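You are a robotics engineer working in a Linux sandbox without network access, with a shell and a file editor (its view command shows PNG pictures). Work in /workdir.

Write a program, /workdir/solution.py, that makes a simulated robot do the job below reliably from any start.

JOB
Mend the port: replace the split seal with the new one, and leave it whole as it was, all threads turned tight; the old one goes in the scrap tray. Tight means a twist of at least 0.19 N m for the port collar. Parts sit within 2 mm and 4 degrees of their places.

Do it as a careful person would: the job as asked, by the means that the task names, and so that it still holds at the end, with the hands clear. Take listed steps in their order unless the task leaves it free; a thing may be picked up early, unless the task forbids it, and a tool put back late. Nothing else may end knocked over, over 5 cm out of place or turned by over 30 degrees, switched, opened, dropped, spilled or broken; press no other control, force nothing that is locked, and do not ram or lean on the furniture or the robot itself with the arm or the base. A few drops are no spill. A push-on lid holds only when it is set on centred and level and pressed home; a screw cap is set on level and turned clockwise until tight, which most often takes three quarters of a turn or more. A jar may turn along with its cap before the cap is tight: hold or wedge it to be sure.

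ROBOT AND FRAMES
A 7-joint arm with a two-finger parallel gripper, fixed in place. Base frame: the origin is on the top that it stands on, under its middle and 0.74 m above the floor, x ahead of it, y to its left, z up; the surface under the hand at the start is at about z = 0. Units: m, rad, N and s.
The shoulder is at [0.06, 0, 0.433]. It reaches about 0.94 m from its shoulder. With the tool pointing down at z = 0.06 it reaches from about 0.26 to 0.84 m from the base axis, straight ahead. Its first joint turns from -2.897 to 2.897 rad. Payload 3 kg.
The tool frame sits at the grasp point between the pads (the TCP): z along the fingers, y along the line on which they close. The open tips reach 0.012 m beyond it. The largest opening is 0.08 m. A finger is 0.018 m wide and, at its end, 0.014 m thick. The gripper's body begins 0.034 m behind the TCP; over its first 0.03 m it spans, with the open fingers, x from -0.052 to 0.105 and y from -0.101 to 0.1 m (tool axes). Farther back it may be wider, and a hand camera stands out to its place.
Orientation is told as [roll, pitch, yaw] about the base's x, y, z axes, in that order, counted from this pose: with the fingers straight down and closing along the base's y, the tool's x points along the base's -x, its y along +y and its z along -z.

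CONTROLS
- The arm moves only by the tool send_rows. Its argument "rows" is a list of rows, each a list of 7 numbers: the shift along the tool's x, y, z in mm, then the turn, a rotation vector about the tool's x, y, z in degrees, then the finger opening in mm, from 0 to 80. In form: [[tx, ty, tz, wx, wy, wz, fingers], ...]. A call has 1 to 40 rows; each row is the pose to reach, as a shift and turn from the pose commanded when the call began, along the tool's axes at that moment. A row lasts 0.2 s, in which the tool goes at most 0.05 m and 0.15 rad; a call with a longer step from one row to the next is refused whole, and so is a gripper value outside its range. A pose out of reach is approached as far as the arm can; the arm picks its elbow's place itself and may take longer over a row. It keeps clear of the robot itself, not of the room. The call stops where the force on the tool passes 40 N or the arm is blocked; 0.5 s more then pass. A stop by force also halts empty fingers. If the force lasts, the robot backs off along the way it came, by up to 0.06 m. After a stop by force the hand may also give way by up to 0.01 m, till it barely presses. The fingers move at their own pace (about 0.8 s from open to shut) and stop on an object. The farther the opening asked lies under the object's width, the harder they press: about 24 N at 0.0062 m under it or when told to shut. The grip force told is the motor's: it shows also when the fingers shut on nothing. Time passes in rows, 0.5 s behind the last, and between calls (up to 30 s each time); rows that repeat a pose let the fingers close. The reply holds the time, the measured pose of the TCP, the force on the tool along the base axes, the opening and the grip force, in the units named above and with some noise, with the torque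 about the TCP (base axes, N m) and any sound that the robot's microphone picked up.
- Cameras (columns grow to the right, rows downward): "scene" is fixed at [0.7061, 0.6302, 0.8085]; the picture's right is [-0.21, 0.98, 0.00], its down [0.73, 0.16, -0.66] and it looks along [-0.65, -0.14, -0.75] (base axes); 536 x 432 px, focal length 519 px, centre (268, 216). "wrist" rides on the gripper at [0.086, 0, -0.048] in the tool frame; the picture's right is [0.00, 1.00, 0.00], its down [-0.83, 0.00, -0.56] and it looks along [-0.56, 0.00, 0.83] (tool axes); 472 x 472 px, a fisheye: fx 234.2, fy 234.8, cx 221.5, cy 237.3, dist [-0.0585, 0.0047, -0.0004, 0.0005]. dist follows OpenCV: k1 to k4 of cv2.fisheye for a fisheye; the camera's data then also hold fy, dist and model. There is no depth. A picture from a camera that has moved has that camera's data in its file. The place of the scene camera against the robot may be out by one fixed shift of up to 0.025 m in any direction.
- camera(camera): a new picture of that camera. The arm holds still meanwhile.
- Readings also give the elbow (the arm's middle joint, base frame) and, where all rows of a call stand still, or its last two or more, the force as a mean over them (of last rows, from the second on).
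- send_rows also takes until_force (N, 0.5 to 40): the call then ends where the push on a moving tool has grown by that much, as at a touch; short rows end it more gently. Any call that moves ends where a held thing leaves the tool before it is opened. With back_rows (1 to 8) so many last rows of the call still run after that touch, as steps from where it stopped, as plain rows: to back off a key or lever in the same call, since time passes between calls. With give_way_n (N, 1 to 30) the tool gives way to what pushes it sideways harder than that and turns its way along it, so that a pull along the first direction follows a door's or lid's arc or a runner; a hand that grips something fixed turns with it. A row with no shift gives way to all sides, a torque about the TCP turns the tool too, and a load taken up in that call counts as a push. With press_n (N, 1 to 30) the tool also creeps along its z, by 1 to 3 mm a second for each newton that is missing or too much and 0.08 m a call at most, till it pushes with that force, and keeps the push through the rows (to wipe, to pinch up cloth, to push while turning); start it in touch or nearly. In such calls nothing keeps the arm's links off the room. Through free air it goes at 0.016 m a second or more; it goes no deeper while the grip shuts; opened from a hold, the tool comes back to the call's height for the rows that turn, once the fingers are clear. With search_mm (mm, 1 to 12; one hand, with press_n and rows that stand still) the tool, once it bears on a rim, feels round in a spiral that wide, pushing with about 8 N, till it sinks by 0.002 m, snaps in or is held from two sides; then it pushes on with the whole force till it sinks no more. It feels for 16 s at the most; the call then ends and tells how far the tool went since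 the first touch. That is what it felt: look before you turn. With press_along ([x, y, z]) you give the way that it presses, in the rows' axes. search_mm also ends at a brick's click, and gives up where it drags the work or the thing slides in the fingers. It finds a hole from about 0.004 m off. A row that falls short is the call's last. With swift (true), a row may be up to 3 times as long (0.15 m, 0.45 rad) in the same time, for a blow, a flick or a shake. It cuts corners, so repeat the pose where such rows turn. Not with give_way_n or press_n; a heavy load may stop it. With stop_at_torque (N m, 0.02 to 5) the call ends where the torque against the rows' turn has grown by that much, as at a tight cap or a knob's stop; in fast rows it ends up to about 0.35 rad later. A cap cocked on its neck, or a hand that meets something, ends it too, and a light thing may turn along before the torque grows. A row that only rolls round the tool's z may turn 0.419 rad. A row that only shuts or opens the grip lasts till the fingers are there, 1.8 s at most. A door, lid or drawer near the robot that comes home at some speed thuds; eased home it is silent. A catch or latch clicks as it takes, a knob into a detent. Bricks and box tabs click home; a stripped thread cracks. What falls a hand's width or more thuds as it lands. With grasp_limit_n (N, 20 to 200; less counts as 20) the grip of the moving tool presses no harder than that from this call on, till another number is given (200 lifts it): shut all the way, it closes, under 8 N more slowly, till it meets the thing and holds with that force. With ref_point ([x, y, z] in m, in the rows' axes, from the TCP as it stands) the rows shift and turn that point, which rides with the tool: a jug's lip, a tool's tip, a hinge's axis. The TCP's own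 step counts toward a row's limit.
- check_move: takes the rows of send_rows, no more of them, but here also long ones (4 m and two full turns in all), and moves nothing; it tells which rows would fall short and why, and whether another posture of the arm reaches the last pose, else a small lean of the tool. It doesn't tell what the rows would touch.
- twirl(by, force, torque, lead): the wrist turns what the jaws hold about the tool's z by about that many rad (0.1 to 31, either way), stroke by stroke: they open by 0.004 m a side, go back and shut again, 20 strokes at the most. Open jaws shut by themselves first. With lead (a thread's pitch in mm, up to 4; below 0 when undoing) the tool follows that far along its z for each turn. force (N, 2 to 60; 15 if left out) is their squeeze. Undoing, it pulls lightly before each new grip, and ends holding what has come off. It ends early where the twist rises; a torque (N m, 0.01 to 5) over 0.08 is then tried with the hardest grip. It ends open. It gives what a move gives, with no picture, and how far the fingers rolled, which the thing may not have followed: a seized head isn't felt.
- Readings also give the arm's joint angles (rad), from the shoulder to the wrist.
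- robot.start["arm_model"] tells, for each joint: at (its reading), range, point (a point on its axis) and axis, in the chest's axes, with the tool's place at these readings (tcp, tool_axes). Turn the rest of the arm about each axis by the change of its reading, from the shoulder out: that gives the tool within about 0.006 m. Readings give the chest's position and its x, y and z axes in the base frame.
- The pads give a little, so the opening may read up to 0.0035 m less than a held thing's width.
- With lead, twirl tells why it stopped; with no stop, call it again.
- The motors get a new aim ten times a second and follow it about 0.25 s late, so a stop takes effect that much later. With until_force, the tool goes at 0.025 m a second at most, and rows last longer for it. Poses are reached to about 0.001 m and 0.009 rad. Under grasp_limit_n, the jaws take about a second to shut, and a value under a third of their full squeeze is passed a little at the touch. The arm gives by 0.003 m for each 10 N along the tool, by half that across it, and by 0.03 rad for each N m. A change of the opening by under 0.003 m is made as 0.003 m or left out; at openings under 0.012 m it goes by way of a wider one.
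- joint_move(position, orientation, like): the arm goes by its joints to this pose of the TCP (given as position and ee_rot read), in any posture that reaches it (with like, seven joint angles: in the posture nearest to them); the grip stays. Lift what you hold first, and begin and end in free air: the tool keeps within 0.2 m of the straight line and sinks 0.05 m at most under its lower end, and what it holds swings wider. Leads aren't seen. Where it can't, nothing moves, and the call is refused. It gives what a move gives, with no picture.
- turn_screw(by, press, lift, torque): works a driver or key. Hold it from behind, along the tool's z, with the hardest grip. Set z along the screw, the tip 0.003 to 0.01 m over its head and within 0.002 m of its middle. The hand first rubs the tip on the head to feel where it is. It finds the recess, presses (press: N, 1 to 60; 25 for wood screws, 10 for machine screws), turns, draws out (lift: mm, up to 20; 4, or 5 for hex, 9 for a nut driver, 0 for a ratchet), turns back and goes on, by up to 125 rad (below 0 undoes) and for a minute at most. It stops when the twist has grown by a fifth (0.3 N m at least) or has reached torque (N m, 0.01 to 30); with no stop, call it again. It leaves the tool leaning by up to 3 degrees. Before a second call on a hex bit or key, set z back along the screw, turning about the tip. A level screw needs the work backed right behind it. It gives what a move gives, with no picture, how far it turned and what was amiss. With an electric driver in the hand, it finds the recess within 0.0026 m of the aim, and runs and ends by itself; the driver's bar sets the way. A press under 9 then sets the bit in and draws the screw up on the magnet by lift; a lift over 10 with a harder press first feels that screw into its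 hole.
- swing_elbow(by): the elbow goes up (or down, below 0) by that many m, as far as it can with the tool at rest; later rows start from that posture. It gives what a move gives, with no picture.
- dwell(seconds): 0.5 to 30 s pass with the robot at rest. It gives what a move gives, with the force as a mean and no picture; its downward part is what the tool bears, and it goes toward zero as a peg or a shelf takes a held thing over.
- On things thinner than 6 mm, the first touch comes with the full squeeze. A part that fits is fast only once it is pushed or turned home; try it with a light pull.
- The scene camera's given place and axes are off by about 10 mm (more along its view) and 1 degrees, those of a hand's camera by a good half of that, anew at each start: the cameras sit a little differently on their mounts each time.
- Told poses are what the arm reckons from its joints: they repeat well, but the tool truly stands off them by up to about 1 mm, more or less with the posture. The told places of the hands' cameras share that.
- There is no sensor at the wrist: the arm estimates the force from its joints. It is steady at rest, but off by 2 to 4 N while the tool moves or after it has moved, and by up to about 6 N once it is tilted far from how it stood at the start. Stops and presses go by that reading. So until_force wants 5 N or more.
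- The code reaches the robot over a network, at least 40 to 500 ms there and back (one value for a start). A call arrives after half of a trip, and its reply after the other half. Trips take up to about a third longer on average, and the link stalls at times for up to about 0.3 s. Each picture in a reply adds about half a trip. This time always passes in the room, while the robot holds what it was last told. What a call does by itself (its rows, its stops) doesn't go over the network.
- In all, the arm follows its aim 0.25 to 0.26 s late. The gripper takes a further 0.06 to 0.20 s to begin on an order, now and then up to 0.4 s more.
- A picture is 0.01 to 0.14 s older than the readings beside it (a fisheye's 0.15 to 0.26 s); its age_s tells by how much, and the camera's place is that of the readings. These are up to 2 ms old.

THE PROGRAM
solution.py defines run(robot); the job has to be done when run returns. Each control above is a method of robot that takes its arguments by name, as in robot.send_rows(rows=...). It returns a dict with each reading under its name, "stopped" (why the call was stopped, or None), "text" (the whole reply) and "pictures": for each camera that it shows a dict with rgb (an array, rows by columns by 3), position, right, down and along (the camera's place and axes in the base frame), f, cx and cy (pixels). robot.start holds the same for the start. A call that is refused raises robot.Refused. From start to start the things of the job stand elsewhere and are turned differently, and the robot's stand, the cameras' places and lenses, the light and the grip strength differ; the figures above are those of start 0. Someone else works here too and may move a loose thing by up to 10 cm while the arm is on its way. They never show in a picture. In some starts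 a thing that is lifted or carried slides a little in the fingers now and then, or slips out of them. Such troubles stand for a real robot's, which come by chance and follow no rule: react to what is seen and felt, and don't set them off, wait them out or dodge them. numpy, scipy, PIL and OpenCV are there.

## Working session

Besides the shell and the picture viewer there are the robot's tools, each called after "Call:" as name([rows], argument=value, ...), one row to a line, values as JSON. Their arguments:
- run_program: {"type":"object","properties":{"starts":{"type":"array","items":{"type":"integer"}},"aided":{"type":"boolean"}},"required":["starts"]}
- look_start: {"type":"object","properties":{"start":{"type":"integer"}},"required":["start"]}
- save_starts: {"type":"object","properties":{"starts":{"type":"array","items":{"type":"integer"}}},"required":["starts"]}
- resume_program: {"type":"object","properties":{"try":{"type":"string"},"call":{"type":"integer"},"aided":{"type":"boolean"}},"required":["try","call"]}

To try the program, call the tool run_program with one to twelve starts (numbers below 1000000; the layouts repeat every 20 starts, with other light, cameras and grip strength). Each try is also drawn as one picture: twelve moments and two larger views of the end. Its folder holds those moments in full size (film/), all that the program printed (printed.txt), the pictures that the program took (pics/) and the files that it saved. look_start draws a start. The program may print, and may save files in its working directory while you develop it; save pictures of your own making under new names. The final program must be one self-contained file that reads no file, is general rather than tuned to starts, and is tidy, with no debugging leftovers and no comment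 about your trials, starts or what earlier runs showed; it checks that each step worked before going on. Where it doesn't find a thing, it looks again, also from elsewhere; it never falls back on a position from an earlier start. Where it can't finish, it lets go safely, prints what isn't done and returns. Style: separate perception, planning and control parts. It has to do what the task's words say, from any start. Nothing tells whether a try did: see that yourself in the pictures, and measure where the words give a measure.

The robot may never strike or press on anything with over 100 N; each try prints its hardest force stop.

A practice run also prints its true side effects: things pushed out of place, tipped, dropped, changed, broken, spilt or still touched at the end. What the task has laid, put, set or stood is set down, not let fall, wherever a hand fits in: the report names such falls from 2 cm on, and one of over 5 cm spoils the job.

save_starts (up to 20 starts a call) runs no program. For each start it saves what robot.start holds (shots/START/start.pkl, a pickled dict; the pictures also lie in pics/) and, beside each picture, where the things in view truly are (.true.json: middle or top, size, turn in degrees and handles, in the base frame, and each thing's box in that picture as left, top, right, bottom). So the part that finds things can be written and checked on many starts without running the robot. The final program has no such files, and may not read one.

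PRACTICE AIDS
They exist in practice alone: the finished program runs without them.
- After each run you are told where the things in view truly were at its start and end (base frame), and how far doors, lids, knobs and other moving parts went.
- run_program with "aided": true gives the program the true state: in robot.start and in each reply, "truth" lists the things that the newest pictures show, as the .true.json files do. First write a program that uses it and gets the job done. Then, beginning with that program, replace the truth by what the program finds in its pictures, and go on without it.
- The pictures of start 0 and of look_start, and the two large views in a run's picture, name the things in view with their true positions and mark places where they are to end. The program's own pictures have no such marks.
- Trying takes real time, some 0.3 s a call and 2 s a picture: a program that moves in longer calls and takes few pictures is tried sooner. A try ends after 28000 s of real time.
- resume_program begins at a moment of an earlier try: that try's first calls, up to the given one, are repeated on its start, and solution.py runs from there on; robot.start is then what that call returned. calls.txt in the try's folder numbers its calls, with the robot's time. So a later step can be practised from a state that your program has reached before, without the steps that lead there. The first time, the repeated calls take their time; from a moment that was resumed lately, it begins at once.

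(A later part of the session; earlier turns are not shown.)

```bash
cd /workdir && sed -n 1100,1710p solution.py
```

```text
        The force reading is noisy, so a touch more than `expected` short counts only if it comes again.
        """
        short = np.inf
        while self.move(goal, 0.002, until_force=5):
            before, short = short, max(norm(goal.position - self.pose.position), 1e-6)
            if short < expected or before - short < 0.002:
                return short
        return 0.0

    def press(self, force):
        """From a touch, push on along the fingers very slowly; returns whether the force was met."""
        return self.move(backed(self.aim, -0.0235), 0.0006, until_force=force)

    def centre_wrist(self):
        """Turn the hand on the spot to the middle of its last joint's range, whichever way it is wound."""
        angle = np.mean(self.robot.start["arm_model"]["range"][-1]) - self.reading["joint angles"][-1]
        turns = np.linspace(0.0, np.degrees(angle), int(abs(angle) / 0.14) + 2)[1:]
        self.call(self.robot.send_rows, rows=[[0, 0, 0, 0, 0, by, 1000 * self.opening] for by in turns.tolist()])
        if not self.reading["stopped"]:
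            self.aim = Pose(self.aim.position, self.aim.axes @ turn(angle * UP))

    def raise_elbow(self):
        """Keep the elbow from wandering out to the side, where furniture may be."""
        for _ in range(2):
            if abs((self.reading["elbow"] - SHOULDER) @ sideways(self.aim.position)) > 0.05 and not leans(self.aim):
                self.call(self.robot.swing_elbow, by=0.3)

    def roll(self, angle, spin, **options):
        """Turn about the vertical as a nut on the port's thread does; returns whether it was stopped."""
        goal = Pose(self.aim.position + angle * THREAD_PITCH / (2 * np.pi) * UP, turn(angle * UP) @ self.aim.axes)
        return self.move(goal, 0.01, spin, **options)

    def open(self, opening):
        if abs(opening - self.opening) > 0.001:
            self.opening = opening
            self.send([self.aim])

    def shut(self, force):
        self.opening = 0.0
        self.send([self.aim] * 2, grasp_limit_n=force)

    def rest(self):
        self.call(self.robot.dwell, seconds=0.5)

    def twist(self):
        """The torque against turning clockwise, as seen from above."""
        return self.reading["moment"][2]

    def picture(self, camera):
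        self.rest()
        return self.robot.camera(camera=camera)["pictures"][camera]


# =============================================================================
# The job
# =============================================================================

SURVEY_HEIGHT = 0.30        # of the TCP: above the leaflet
STROKE = 3.0                # how far the collar is turned with one grip
TIGHT = 0.45                # N m read at the hand: the twist asked for plus the reading's error
COLLAR_GRIP = grips(COLLAR)[0]
TRIES = 12


class Job:
    def __init__(self, robot):
        self.arm = Arm(robot)
        self.bench = Bench()
        self.mount, self.grey = np.zeros(6), NEUTRAL
        self.overview = None        # a view of the whole board
        self.hold = None
        self.fallen = set()         # parts that have slipped out and not been set down since
        self.height_error = 0.0     # of the arm's reckoning, felt on the port as it was
        self.to_do = ["take the port apart", "put the split seal in the scrap tray",
                      "fit the new seal, the window and the pressure ring", "screw the collar on tight"]

    # ---- the course of the job ----

    def run(self):
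        self.persist(self.get_bearings)
        for part in (COLLAR, RING, WINDOW):
            self.persist(self.lay_aside, part)
        self.to_do.pop(0)
        self.persist(self.scrap)
        self.to_do.pop(0)
        self.build()
        self.to_do = ["put the split seal in the scrap tray"]
        self.persist(self.scrap)
        self.to_do = []

    def attempt(self, step, *arguments):
        """Run a step; after a setback, get the hand free again and return 0."""
        try:
            return step(*arguments)
        except Setback as setback:
            self.note(setback)
            if not self.get_free():
                raise Unfinished("the hand cannot get free") from setback
            return 0

    def note(self, setback):
        print(f"Trying again: {setback}.")
        if isinstance(setback, Snagged):
            self.bench.snags.append(setback.pose)

    def persist(self, step, *arguments):
        """Repeat a step, which acts or else returns True, until it sees that its aim is met."""
        if not any(self.attempt(step, *arguments) for _ in range(TRIES)):
            raise Unfinished("a step failed again and again")

    def lay_aside(self, part):
        spot = self.find(part)
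        if self.bench.lies_aside(part, spot):
            return True
        self.take(part, spot)
        self.set_aside()
        return False

    def scrap(self):
        spot = self.find(SPLIT_SEAL)
        if apart(spot.centre, self.bench.tray.centre) < 0.15:
            self.find_tray([self.bench.tray])
        if self.bench.in_tray(spot) and SPLIT_SEAL not in self.fallen:
            return True
        self.take(SPLIT_SEAL, spot)
        self.find_tray([self.bench.tray])
        self.lay(plan_scrap(self.bench, self.arm.aim, self.hold))
        return False

    def build(self):
        """Fit the parts in turn, going back a layer whenever the one below turns out to be amiss."""
        layers = [NECK, NEW_SEAL, WINDOW, RING, COLLAR]
        layer = 1
        for _ in range(4 * TRIES):
            layer = max(1, layer + self.attempt(self.fit, layers[layer], layers[layer - 1]))
            if layer == len(layers):
                return
        if layers[layer] == COLLAR:
            self.to_do.pop(0)
        raise Unfinished(f"the {layers[layer].name} would not go home")

    def fit(self, part, base):
        """Returns 1 once the part is seen and felt to be home, -1 if its base is not, and else 0."""
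        spot = self.find(part)
        if self.bench.on_port(part, spot) and part not in self.fallen and self.make_fast(part, spot):
            return 1
        lay_flat = self.bench.lies_aside(part, spot)
        self.take(part, spot)
        square_grip = lay_flat and is_square(self.hold)
        if square_grip and self.tops_the_port(base) and self.put_on_port(base):
            return 0
        self.set_aside()
        return -1 if square_grip else 0

    def get_free(self):
        """Set down what the hand still holds, open it and lift it off; returns whether that worked."""
        arm = self.arm
        for _ in range(TRIES):
            try:
                if self.hold is not None:
                    self.set_aside()
                if arm.opening == 0.0:
                    arm.open(min(arm.gap + 0.012, WIDEST))
                arm.move(at_level(arm.aim, min(arm.aim.position[2] + 0.02, HIGHEST)), 0.01)
                return True
            except Setback as setback:
                self.note(setback)
        return False

    def withdraw(self):
        """End with the hand empty and clear; what cannot be set aside is set down on the spot."""
        arm = self.arm
        try:
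            if not self.get_free() and self.hold is not None:
                arm.feel(at_level(arm.aim, TIP))
                self.release()
            arm.travel(at_level(arm.aim, max(arm.aim.position[2], 0.2)), 0.03)
        except (Setback, Unfinished) as reason:
            print(f"The hand could not withdraw: {reason}.")

    # ---- looking ----

    def look(self):
        return View(self.arm.picture("wrist"), self.mount, self.grey, self.arm.pose, self.arm.gap)

    def look_from(self, pose):
        if pose is None:
            raise Setback("there is no free place to look from")
        self.go(pose)
        return self.look()

    def overhead(self, target, height):
        return overhead_pose(self.bench, self.arm.aim, target, height, self.arm.opening)

    def close_over(self, point):
        return self.overhead(point, max(point[2] + 0.06, 0.11))

    def get_bearings(self):
        """Find the housing, survey the board, calibrate the wrist camera and find the tray and the new seal."""
        arm, bench = self.arm, self.bench
        arm.travel(at_level(arm.aim, max(arm.aim.position[2], SURVEY_HEIGHT)), 0.03)
        places = self.housing_hints()
        arm.centre_wrist()
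        view, housing = self.find_housing(places)
        self.grey = board_grey(view, housing.centre)
        bench.port, bench.yaw = at_height(housing.centre, 0.0), housing.yaw
        bench.spots = {part: bench.seat(part) for part in (COLLAR, RING, WINDOW, SPLIT_SEAL)}
        self.overview, side = self.survey()
        bench.leaflet = leaflet_foot(self.overview, bench.port, side)
        self.calibrate_on_collar()
        self.overview.mount = self.mount
        bench.leaflet = leaflet_foot(self.overview, bench.port, side)
        self.height_error = self.feel_top(COLLAR)
        self.find_tray(tray_patches(self.overview, bench.port, 0.4)[:2])
        self.find(NEW_SEAL)
        return True

    def survey(self):
        """Look from over the port to both long sides; returns the view and the direction toward the leaflet."""
        bench, looks = self.bench, []
        for yaw in bench.yaw + np.array([0.5, -0.5]) * np.pi:
            options = [(upright(at_height(bench.port, SURVEY_HEIGHT), yaw + off), 2 * abs(off))
                       for off in np.linspace(-0.8, 0.8, 9)]
            looks.append((self.look_from(choose(bench, self.arm.aim, options, self.arm.opening)), heading(yaw)))
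        return max(looks, key=lambda look: leaflet_prints(look[0], bench.port, look[1]))

    def calibrate_on_collar(self):
        """Find the wrist camera's mount and the port's exact place from views all round the collar."""
        bench, views = self.bench, []
        for yaw in bearing(bench.port) + WRIST_MIDDLE + np.array([-0.5, 0.0, 0.5]) * np.pi:
            for pose in (upright(at_height(bench.port, 0.15) + CAMERA[0] * heading(yaw), yaw),
                         upright(at_height(bench.port, 0.13), yaw)):
                if choose(bench, pose, [(pose, 0.0)], self.arm.opening) is not None:
                    views.append(self.look_from(pose))
        views.append(self.look_from(self.overhead(bench.port, 0.22)))
        mount, collar, miss = calibrate(views, bench.seat(COLLAR).centre)
        if miss > 0.6:
            raise Setback("the views of the collar do not agree")
        self.mount, bench.port = mount, at_height(collar, 0.0)
        bench.spots = {part: bench.seat(part) for part in bench.spots}

    def home_in(self, name, patches_in, half, low, stations):
        """Look from each (place, height) and move over the likeliest patch until it is seen whole from `low`."""
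        for place, height in stations:
            for _ in range(3):
                pose = self.overhead(place, height)
                view = pose and self.look_from(pose)
                patches = view and patches_in(view, place, 0.1 + height)
                if not patches:
                    break
                patch = patches[0]
                if height == low and apart(view.eye, patch.centre) < 0.2 * low:
                    if norm(np.array([patch.length, patch.width]) / 2 - half) < 0.012:
                        return view, patch
                    break
                place, height = patch.centre, low
        raise Unfinished(f"the {name} is nowhere to be seen")

    def housing_hints(self):
        """The places where either camera shows something like the housing, and then places all round."""
        hints = housing_patches(self.look(), self.arm.aim.position, 0.45)[:1]
        hints += housing_patches(View(self.arm.picture("scene")), SHOULDER, 0.9)
        all_round = [SHOULDER + 0.3 * heading(angle) for angle in (0.0, 0.7, 1.4, 0.7, -0.7, -1.4)]
        return [hint.centre for hint in hints] + all_round

    def find_housing(self, places):
        return self.home_in("housing", housing_patches, HOUSING_HALF, SURVEY_HEIGHT,
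                            [(place, SURVEY_HEIGHT) for place in places])

    def check_housing(self):
        _, housing = self.find_housing([self.bench.port] * 2)
        if apart(housing.centre, self.bench.port) > 0.015:
            raise Unfinished("the housing has left its nest")

    def find_tray(self, hints):
        stations = [(hint.centre, 0.12) for hint in hints]
        stations += search_stations(self.bench, hints[0].centre if hints else self.bench.port)
        _, self.bench.tray = self.home_in("scrap tray", tray_patches, TRAY_HALF, 0.12, stations)

    def find(self, part):
        """Look for a part where it was last, then further afield; returns its spot."""
        known = self.bench.spots.get(part)
        middle = self.bench.port if known is None else known.centre
        if known is None:
            spot = self.search(part, self.overview, middle, 0.36)
        else:
            view = self.look_from(self.close_over(middle))
            spot = self.inspect(part, known, view)
            if spot is None:
                self.check_housing()
                spot = self.search(part, view, middle, 0.13)
        for place, height in search_stations(self.bench, middle) if spot is None else ():
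            pose = self.overhead(place, height)
            spot = pose and self.search(part, self.look_from(pose), place, 1.1 * height)
            if spot:
                break
        if not spot:
            raise Unfinished(f"the {part.name} is nowhere to be seen")
        self.bench.spots[part] = spot
        return spot

    def search(self, part, view, middle, reach):
        """Take a close look at whatever resembles the part in a view."""
        bench = self.bench
        places = bench.resting(part, grid(middle, reach, 0.0025).reshape(-1, 3))
        places = places[clearance(bench.obstacles(part), places) > 0]
        fits = [fit_loose([view], part, Spot(place, UP), bench.floor) for place in likely_places(view, part, places, 4)]
        for fit in sorted(fits, key=lambda fit: -fit.edge * fit.colour):
            pose = self.close_over(fit.spot.centre) if fit.edge > 0.25 and fit.colour > 0.1 else None
            spot = pose and self.inspect(part, fit.spot, self.look_from(pose))
            if spot:
                return spot
        return None

    def inspect(self, part, guess, above):
        """The part's spot from a view from above and one from the side, or None if it is not there."""
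        bench = self.bench
        fit = fit_loose([above], part, guess, bench.floor)
        pose = aslant_pose(bench, self.arm.aim, part, fit.spot, self.arm.opening) if matches(fit) else None
        if pose is None:
            return None
        views = [above, self.look_from(pose)]
        fit = fit_loose(views, part, fit.spot, bench.floor, 0.005, 0.025)
        level = refine(views, part, Spot(bench.resting(part, fit.spot.centre), UP), 0.0)
        fit = level if level.edge > fit.edge else fit
        if not matches(fit) or not bench.can_rest(part, fit.spot):
            return None
        spot = Spot(fit.spot.centre, top_axis(views[1], part, fit.spot))
        if bench.lies_flat(part, spot):
            level = refine([above], part, Spot(spot.centre, UP), 0.0)
            return Spot(bench.resting(part, level.spot.centre), UP)
        return spot

    def tops_the_port(self, part):
        """Whether this part is the top of the port and in its place.

        If so, the port's place is renewed from it, except from the ring: lining that up has told it better.
        """
        seat = self.bench.seat(part)
        view = self.look_from(self.overhead(seat.centre, part.seat + 0.03))
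        fit = fit_level(view, part, seat.centre, (0.005, 0.005, 0.002))
        if not matches(fit) or fit.colour < 0.7 or apart(fit.spot.centre, seat.centre) > 0.0035:
            return False
        if part != RING:
            self.bench.port = at_height(fit.spot.centre, 0.0)
        return True

    # ---- handling ----

    def go(self, goal):
        arm = self.arm
        with self.minding_the_load():
            for leg in plan_route(self.bench, arm.aim, goal, max(arm.opening, arm.gap), self.hold):
                arm.raise_elbow()
                arm.follow(leg)

    @contextmanager
    def minding_the_load(self):
        """If the held part slips out, note that it lies somewhere under the hand."""
        try:
            yield
        except Slipped:
            self.let_go(falls=True)
            raise

    def let_go(self, falls=False):
        if self.hold is not None:
            hold, self.hold = self.hold, None
            spot = carried(self.arm.pose, hold.spot)
            self.bench.spots[hold.part] = Spot(self.bench.resting(hold.part, spot.centre), UP) if falls else spot
            self.fallen = self.fallen | {hold.part} if falls else self.fallen - {hold.part}
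            self.arm.open(hold.opening)

    def reach_over_port(self, height, opening, yaw=None):
        """Bring the open hand over the port, with the TCP at this height."""
        poses = [upright(at_height(self.bench.port, height), each) for each in (YAWS if yaw is None else [yaw])]
        pose = choose(self.bench, self.arm.aim, [(pose, 0.0) for pose in poses], opening)
        if pose is None:
            raise Setback("there is no room over the port")
        self.arm.open(opening)
        self.go(pose)

    def feel_top(self, part, force=0.0):
        """How far the port's top part stands proud under both tips, after pressing it with `force`."""
        arm = self.arm
        top = part.seat + part.height / 2 + part.foot + TIP
        self.reach_over_port(top + 0.016, 0.026)
        above = arm.aim
        touched = arm.feel(at_level(above, top - 0.006), 0.0075)
        if touched and force:
            arm.press(force)
        proud = arm.pose.position[2] - top
        arm.travel(above, 0.005)
        if not touched:
            raise Setback(f"the tips did not meet the {part.name}")
        return proud

    def take(self, part, spot):
        arm, bench = self.arm, self.bench
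        on_port = bench.on_port(part, spot)
        if on_port and part == COLLAR:
            self.unscrew(spot)
        else:
            grasp = plan_grasp(bench, arm.aim, part, spot)
            if grasp is None:
                self.make_room(part)
                raise Setback(f"there was no room to take the {part.name}")
            arm.open(grasp.grip.opening)
            self.go(backed(grasp.pose, part.depth + 0.018))
            arm.travel(backed(grasp.pose, part.depth + 0.008), 0.006)
            if arm.feel(grasp.pose, 0.003) > (0.004 if part.soft else 0.003):
                raise Snagged(f"the fingers met something on their way to the {part.name}", grasp.pose)
            self.grip(part, grasp.grip)
            self.hold = hold_of(part, spot, arm.pose, grasp.grip)
            if on_port and part.soft and not self.lifts_off():
                self.let_go()
                raise Setback(f"the {part.name} sticks to the housing")
        del bench.spots[part]
        with self.minding_the_load():
            arm.travel(backed(arm.aim, 0.035 if on_port and part == COLLAR else 0.015), 0.005)

    def make_room(self, part):
        """Move a neighbour away from a part that cannot be taken, or else push the part into the open."""
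        arm, bench = self.arm, self.bench
        neighbour = blocking_neighbour(bench, arm.aim, part)
        if neighbour is not None:
            self.take(neighbour, self.find(neighbour))
            self.set_aside(bench.spots[part].centre)
            return
        push = plan_nudge(bench, arm.aim, part)
        if push is None:
            raise Unfinished(f"the {part.name} lies where the hand cannot get at it")
        first, last = push
        bench.snags.append(first)
        arm.open(0.0)
        self.go(backed(first, 0.03))
        if not arm.feel(first):
            arm.feel(last)
        arm.travel(backed(arm.aim, 0.03), 0.005)

    def grip(self, part, grip):
        self.arm.shut(30 if part == COLLAR else 20)
        if abs(self.arm.gap - grip.width) > 0.005 or self.arm.gap < 0.001:
            raise Setback(f"the fingers did not get hold of the {part.name}")

    def lifts_off(self):
        """Lift the held part by less than the nest's depth; if the housing comes along, put it back."""
        before, start = self.look(), self.arm.aim
        with self.minding_the_load():
            self.arm.move(shifted(start, 0.005 * UP), 0.002)
            if not came_along(before, self.look(), "teal", at_height(self.bench.port, HOUSING_TOP), 0.06):
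                return True
            self.arm.move(start, 0.002)
        return False

    def lay(self, pose):
        """Bring the held part down at a pose until it touches, let go and lift the hand off."""
        arm = self.arm
        if pose is None:
            raise Setback(f"there is no room to set the {self.hold.part.name} down")
        self.go(shifted(pose, (self.hold.part.depth + 0.012) * UP))
        with self.minding_the_load():
            if not arm.feel(shifted(pose, -0.01 * UP), 0.012):
                raise Slipped(f"the {self.hold.part.name} did not touch down")
        self.release()

    def release(self):
        """Open the fingers and draw them back; a soft part that clings to them is wiped off on its floor."""
        arm, part = self.arm, self.hold.part
        self.let_go()
        down, middle = arm.aim, self.bench.spots[part].centre
        for _ in range(TRIES):
            before = self.look() if part.soft else None
            arm.move(backed(down, part.depth + 0.008), 0.004)
            if before is None or not came_along(before, self.look(), part.colour, middle, 0.025):
                break
            arm.feel(backed(down, -0.004), 0.006)
            arm.move(shifted(backed(arm.aim, -0.002), -0.003 * down.axes[:, 1]), 0.001)
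        arm.travel(backed(arm.aim, 0.01), 0.01)

    def set_aside(self, shun=None):
        self.lay(plan_set_aside(self.bench, self.arm.aim, self.hold, self.overview, shun))

    def put_on_port(self, base):
        """Lower the held part onto the port's top part and let go; returns False, still holding it, if it catches."""
        arm, hold, part = self.arm, self.hold, self.hold.part
        underside = at_height(self.bench.port, part.seat - part.height / 2 - part.foot)
        lift = base.seat + base.height / 2 + base.foot + part.depth + 0.011 - underside[2]
        pose = choose(self.bench, arm.aim, laying_poses(hold, underside + lift * UP), hold.opening)
        view = self.look_from(pose)
        expected = carried(arm.pose, hold.spot)
        fit = refine([view], part, expected)
        off = fit.spot.centre - expected.centre
        sight = unit(expected.centre - view.eye)
        if fit.edge < 0.25 or norm(np.cross(off, sight)) > 0.002 or abs(off @ sight) > 0.005 \
                or norm(np.cross(fit.spot.axis, expected.axis)) > 0.1:
            raise Setback(f"the {part.name} has slid in the fingers")
        with self.minding_the_load():
            allowed = 0.003 + (0.008 if part == COLLAR else 0.006 if part.soft else 0.002)
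            if arm.feel(shifted(pose, -(lift + 0.003) * UP), allowed) > allowed:
                arm.travel(pose, 0.005)
                return False
        self.release()
        return True

    def make_fast(self, part, spot):
        """Press or screw the port's top part home; returns whether it then stands as high as before."""
        if part == COLLAR and not self.screw(spot):
            return False
        if part == RING:
            self.line_up(spot)
        force = 28 if part.soft else 0 if part == COLLAR else 8
        return self.feel_top(part, force) < self.height_error + 0.001

    # ---- work round the port ----

    def straddle(self, part, spot, depth, yaw):
        """Bring the open fingers down by `depth` on either side of the port's top part."""
        self.bench.port = at_height(spot.centre, 0.0)
        top = spot.centre[2] + part.height / 2
        self.reach_over_port(top + TIP + 0.012, COLLAR_GRIP.opening, yaw)
        if self.arm.feel(Pose(at_height(self.bench.port, top - depth + TIP), self.arm.aim.axes)):
            raise Setback(f"the fingers met something beside the {part.name}")

    def line_up(self, spot):
        """Centre seal, window and ring on the neck: from two sides, the fingers shut on the neck and then on them."""
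        arm, bench = self.arm, self.bench
        depth = RING.seat + RING.height / 2 - NECK.seat
        quarters = np.floor((bearing(spot.centre) + WRIST_MIDDLE - bench.yaw) / (np.pi / 2))
        self.straddle(RING, spot, depth, bench.yaw + quarters * np.pi / 2)
        low = arm.aim.position[2]
        for angle in (np.pi / 2, 0.0):
            arm.travel(at_level(arm.aim, low), 0.004)
            self.grip(NECK, grips(NECK)[0])
            closing = at_height(arm.aim.axes[:, 1], 0.0)
            bench.port = bench.port + closing * (closing @ (arm.pose.position - bench.port))
            arm.open(grips(NECK)[0].opening)
            arm.move(Pose(at_height(bench.port, low + 0.009), arm.aim.axes), 0.003)
            self.grip(RING, grips(RING)[0])
            self.turn_back(angle)
        arm.travel(at_level(arm.aim, low + depth + 0.012), 0.008)

    def turn_back(self, angle):
        """Let go of the port and turn the open hand round it."""
        self.arm.open(COLLAR_GRIP.opening)
        if self.arm.move(Pose(self.arm.aim.position, turn(angle * UP) @ self.arm.aim.axes), 0.01, 0.4):
            raise Setback("the open hand caught on something")

    def unscrew(self, spot):
        """Turn the collar off as far as its height shows it to be on; ends holding it, a little lifted."""
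        arm = self.arm
        self.bench.port = at_height(spot.centre, 0.0)
        engaged = min(THREAD_LENGTH + self.height_error - self.feel_top(COLLAR), THREAD_LENGTH)
        needed = round(2.2 * np.pi * engaged / THREAD_PITCH / STROKE)
        self.straddle(COLLAR, spot, COLLAR.depth, bearing(spot.centre) + WRIST_MIDDLE - STROKE / 2)
        for stroke in range(1 if needed > 0 else 0, 17):
            angle = STROKE if stroke else 0.0
            self.grip(COLLAR, COLLAR_GRIP)
            if arm.roll(angle, 0.3):
                raise Setback("the hand was stopped while undoing the collar")
            if stroke >= needed:
                middle = arm.pose.position + (COLLAR.depth - TIP - COLLAR.height / 2) * UP
                self.hold = hold_of(COLLAR, Spot(middle, UP), arm.pose, COLLAR_GRIP)
                if self.lifts_off():
                    return
                self.hold = None
            self.turn_back(-angle)
        raise Setback("the collar does not come off")

    def screw(self, spot):
        """Turn the collar clockwise until it resists with the twist asked for; returns whether it did."""
        arm = self.arm
        first_yaw = bearing(self.bench.port) + WRIST_MIDDLE + STROKE / 2
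        self.straddle(COLLAR, spot, COLLAR.depth, first_yaw)
        tight = False
        for stroke in range(14):
            self.grip(COLLAR, COLLAR_GRIP)
            stopped = arm.roll(-STROKE, 0.2 if stroke < 5 else 0.076, stop_at_torque=0.28)
            self.turn_back(first_yaw - unwound(yaw_and_lean(arm.aim)[0], arm.aim.position))
            if stopped:
                tight = self.try_twist()
                self.turn_back(first_yaw - unwound(yaw_and_lean(arm.aim)[0], arm.aim.position))
            if tight:
                break
        arm.travel(shifted(arm.aim, (COLLAR.depth + 0.012) * UP), 0.008)
        return tight

    def try_twist(self):
        """With a new grip, turn the collar on in small steps; returns whether it holds against them."""
        self.grip(COLLAR, COLLAR_GRIP)
        slack = self.arm.twist()
        for _ in range(30):
            self.arm.roll(-0.008, 0.01)
            if self.arm.twist() - slack > TIGHT:
                return True
        return False


def run(robot):
    job = Job(robot)
    try:
        job.run()
    except Unfinished as reason:
        print(f"Giving up: {reason}.")
    finally:
        job.withdraw()
    print("Not done: " + "; ".join(job.to_do) + "." if job.to_do else "The port is mended.")
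```

```bash
cd /workdir && ls runs/052_start204 && ls runs/052_start204/pics | wc -l && head -5 runs/052_start204/calls.txt && grep -n -i -E "force|stopp" runs/052_start204/calls.txt | grep -v until_force | head -20; cat runs/052_start204/printed.txt; cat dev/calls.py
```

```text
calls.txt
film
film.png
pics
printed.txt
solution.py
148
1 1.1 s dwell
2 1.3 s camera
3 2.7 s dwell
4 3.0 s camera
5 6.7 s send_rows
The port is mended.
import sys,pickle,glob,numpy as np
np.set_printoptions(precision=2,suppress=True,linewidth=220)
run=glob.glob('runs/'+sys.argv[1]+'*')[0]; L=pickle.load(open(run+'/log.pkl','rb'))
for i in range(int(sys.argv[2]),min(len(L),int(sys.argv[3])+1)):
    c,r=L[i]; a=dict(r['args']); rows=a.pop('rows',None)
    s='%d %s %s %s'%(i,c.split('/')[-1][:14],r['call'][:4],a or '')
    if rows: s+=' n%d %s'%(len(rows),np.array(rows[-1]))
    if 'position' in r: s+=' -> %s yaw%.3f F%s M%s gap%.1f %s'%(np.array(r['position'])*1e3,r['ee_rot'][2],np.array(r.get('mean force',r['contact_force'])),np.array(r['moment']),r['finger_gap']*1e3,(r.get('stopped') or '')[:22])
    print(s)
```

View /workdir/runs/052_start206/film.png

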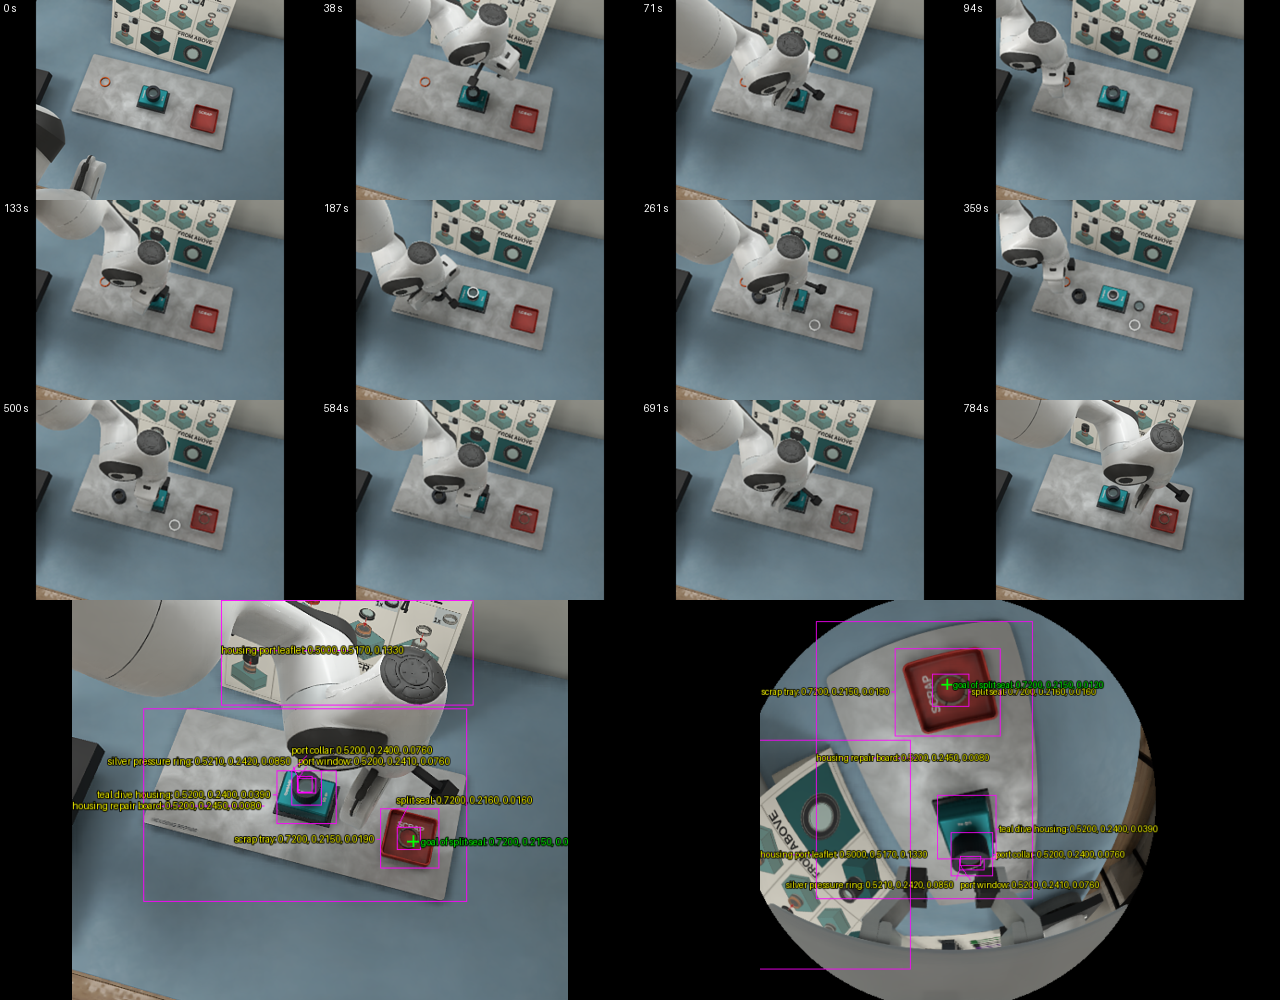

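```bash
cd /workdir && awk '{print $4}' runs/052_start204/calls.txt | sort | uniq -c; awk 'NF>4' runs/052_start204/calls.txt | head; ls runs/052_start206/pics | tail -24; cat dev/show.py; cat dev/dither.py
```

```text
     72 camera
     72 dwell
    397 send_rows
     80 swing_elbow
459_wrist.json
459_wrist.png
468_wrist.json
468_wrist.png
473_wrist.json
473_wrist.png
502_wrist.json
502_wrist.png
506_wrist.json
506_wrist.png
519_wrist.json
519_wrist.png
526_wrist.json
526_wrist.png
536_wrist.json
536_wrist.png
540_wrist.json
540_wrist.png
609_wrist.json
609_wrist.png
613_wrist.json
613_wrist.png
617_wrist.json
617_wrist.png
import sys, cv2, numpy as np, glob, pickle
# usage: show.py run idx,idx,... [scale] [crop x0,y0,x1,y1 | -] [cols] [gamma]
run=sys.argv[1]; idx=sys.argv[2].split(','); sc=float(sys.argv[3]) if len(sys.argv)>3 else 1
crop=[int(v) for v in sys.argv[4].split(',')] if len(sys.argv)>4 and sys.argv[4]!='-' else None
cols=int(sys.argv[5]) if len(sys.argv)>5 else 3
gam=float(sys.argv[6]) if len(sys.argv)>6 else 1
d=sorted(glob.glob(f'runs/{run}*'))[0]
L=pickle.load(open(d+'/log.pkl','rb'))
P=[r['pictures'] for t,r in L if r.get('pictures')]
ims=[]
for i in idx:
    p=P[int(i)]; im=(p.get('wrist') or p['scene'])['rgb'][:,:,::-1].copy()
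    if im.shape[:2]!=(472,472):
        im=cv2.resize(im,(472,380)); im=np.vstack([im,np.zeros((92,472,3),np.uint8)])
    if crop: im=im[crop[1]:crop[3],crop[0]:crop[2]]
    im=cv2.resize(im,None,fx=sc,fy=sc,interpolation=cv2.INTER_CUBIC if sc>1 else cv2.INTER_AREA)
    im=(255*(im/255)**gam).astype(np.uint8)
    cv2.putText(im,str(i),(5,20),0,0.7,(0,255,255),2)
    ims.append(im)
while len(ims)%cols and len(ims)>cols: ims.append(np.zeros_like(ims[0]))
cv2.imwrite('dev/v.png',np.vstack([np.hstack(ims[r:r+cols]) for r in range(0,len(ims),cols)]))
# dither.py GLOB : stack offsets averaged over the calls of the screwing phase (the housing jiggles, which dithers the rounding)
import sys,glob,pickle,numpy as np
np.set_printoptions(precision=1,suppress=True,linewidth=200,sign=' ',floatmode='fixed')
for d in sorted(glob.glob('runs/'+sys.argv[1])):
    try: L=pickle.load(open(d+'/log.pkl','rb'))
    except Exception: continue
    rows=[]
    for tag,r in L:
        if 'make_fast:port collar' not in tag: continue
        T={t['name']:np.array(t['centre'])[:2]*1e3 for t in r.get('truth',[]) if 'centre' in t}
        h=T.get('teal dive housing',T.get('port collar'))
        if h is not None: rows.append([T.get(n,h*np.nan)-h for n in ('new seal','port window','silver pressure ring')])
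    if not rows: continue
    rows=np.array(rows); k=len(rows)//2
    a,b=np.nanmean(rows[:k],0),np.nanmean(rows[k:],0)
    print(d[5:].ljust(13),'early',a[2],'late: seal',b[0],'win',b[1],'ring',b[2],'|%.1f|'%np.linalg.norm(b[2]),' all |%.1f|'%np.linalg.norm(np.nanmean(rows,0)[2]))
```

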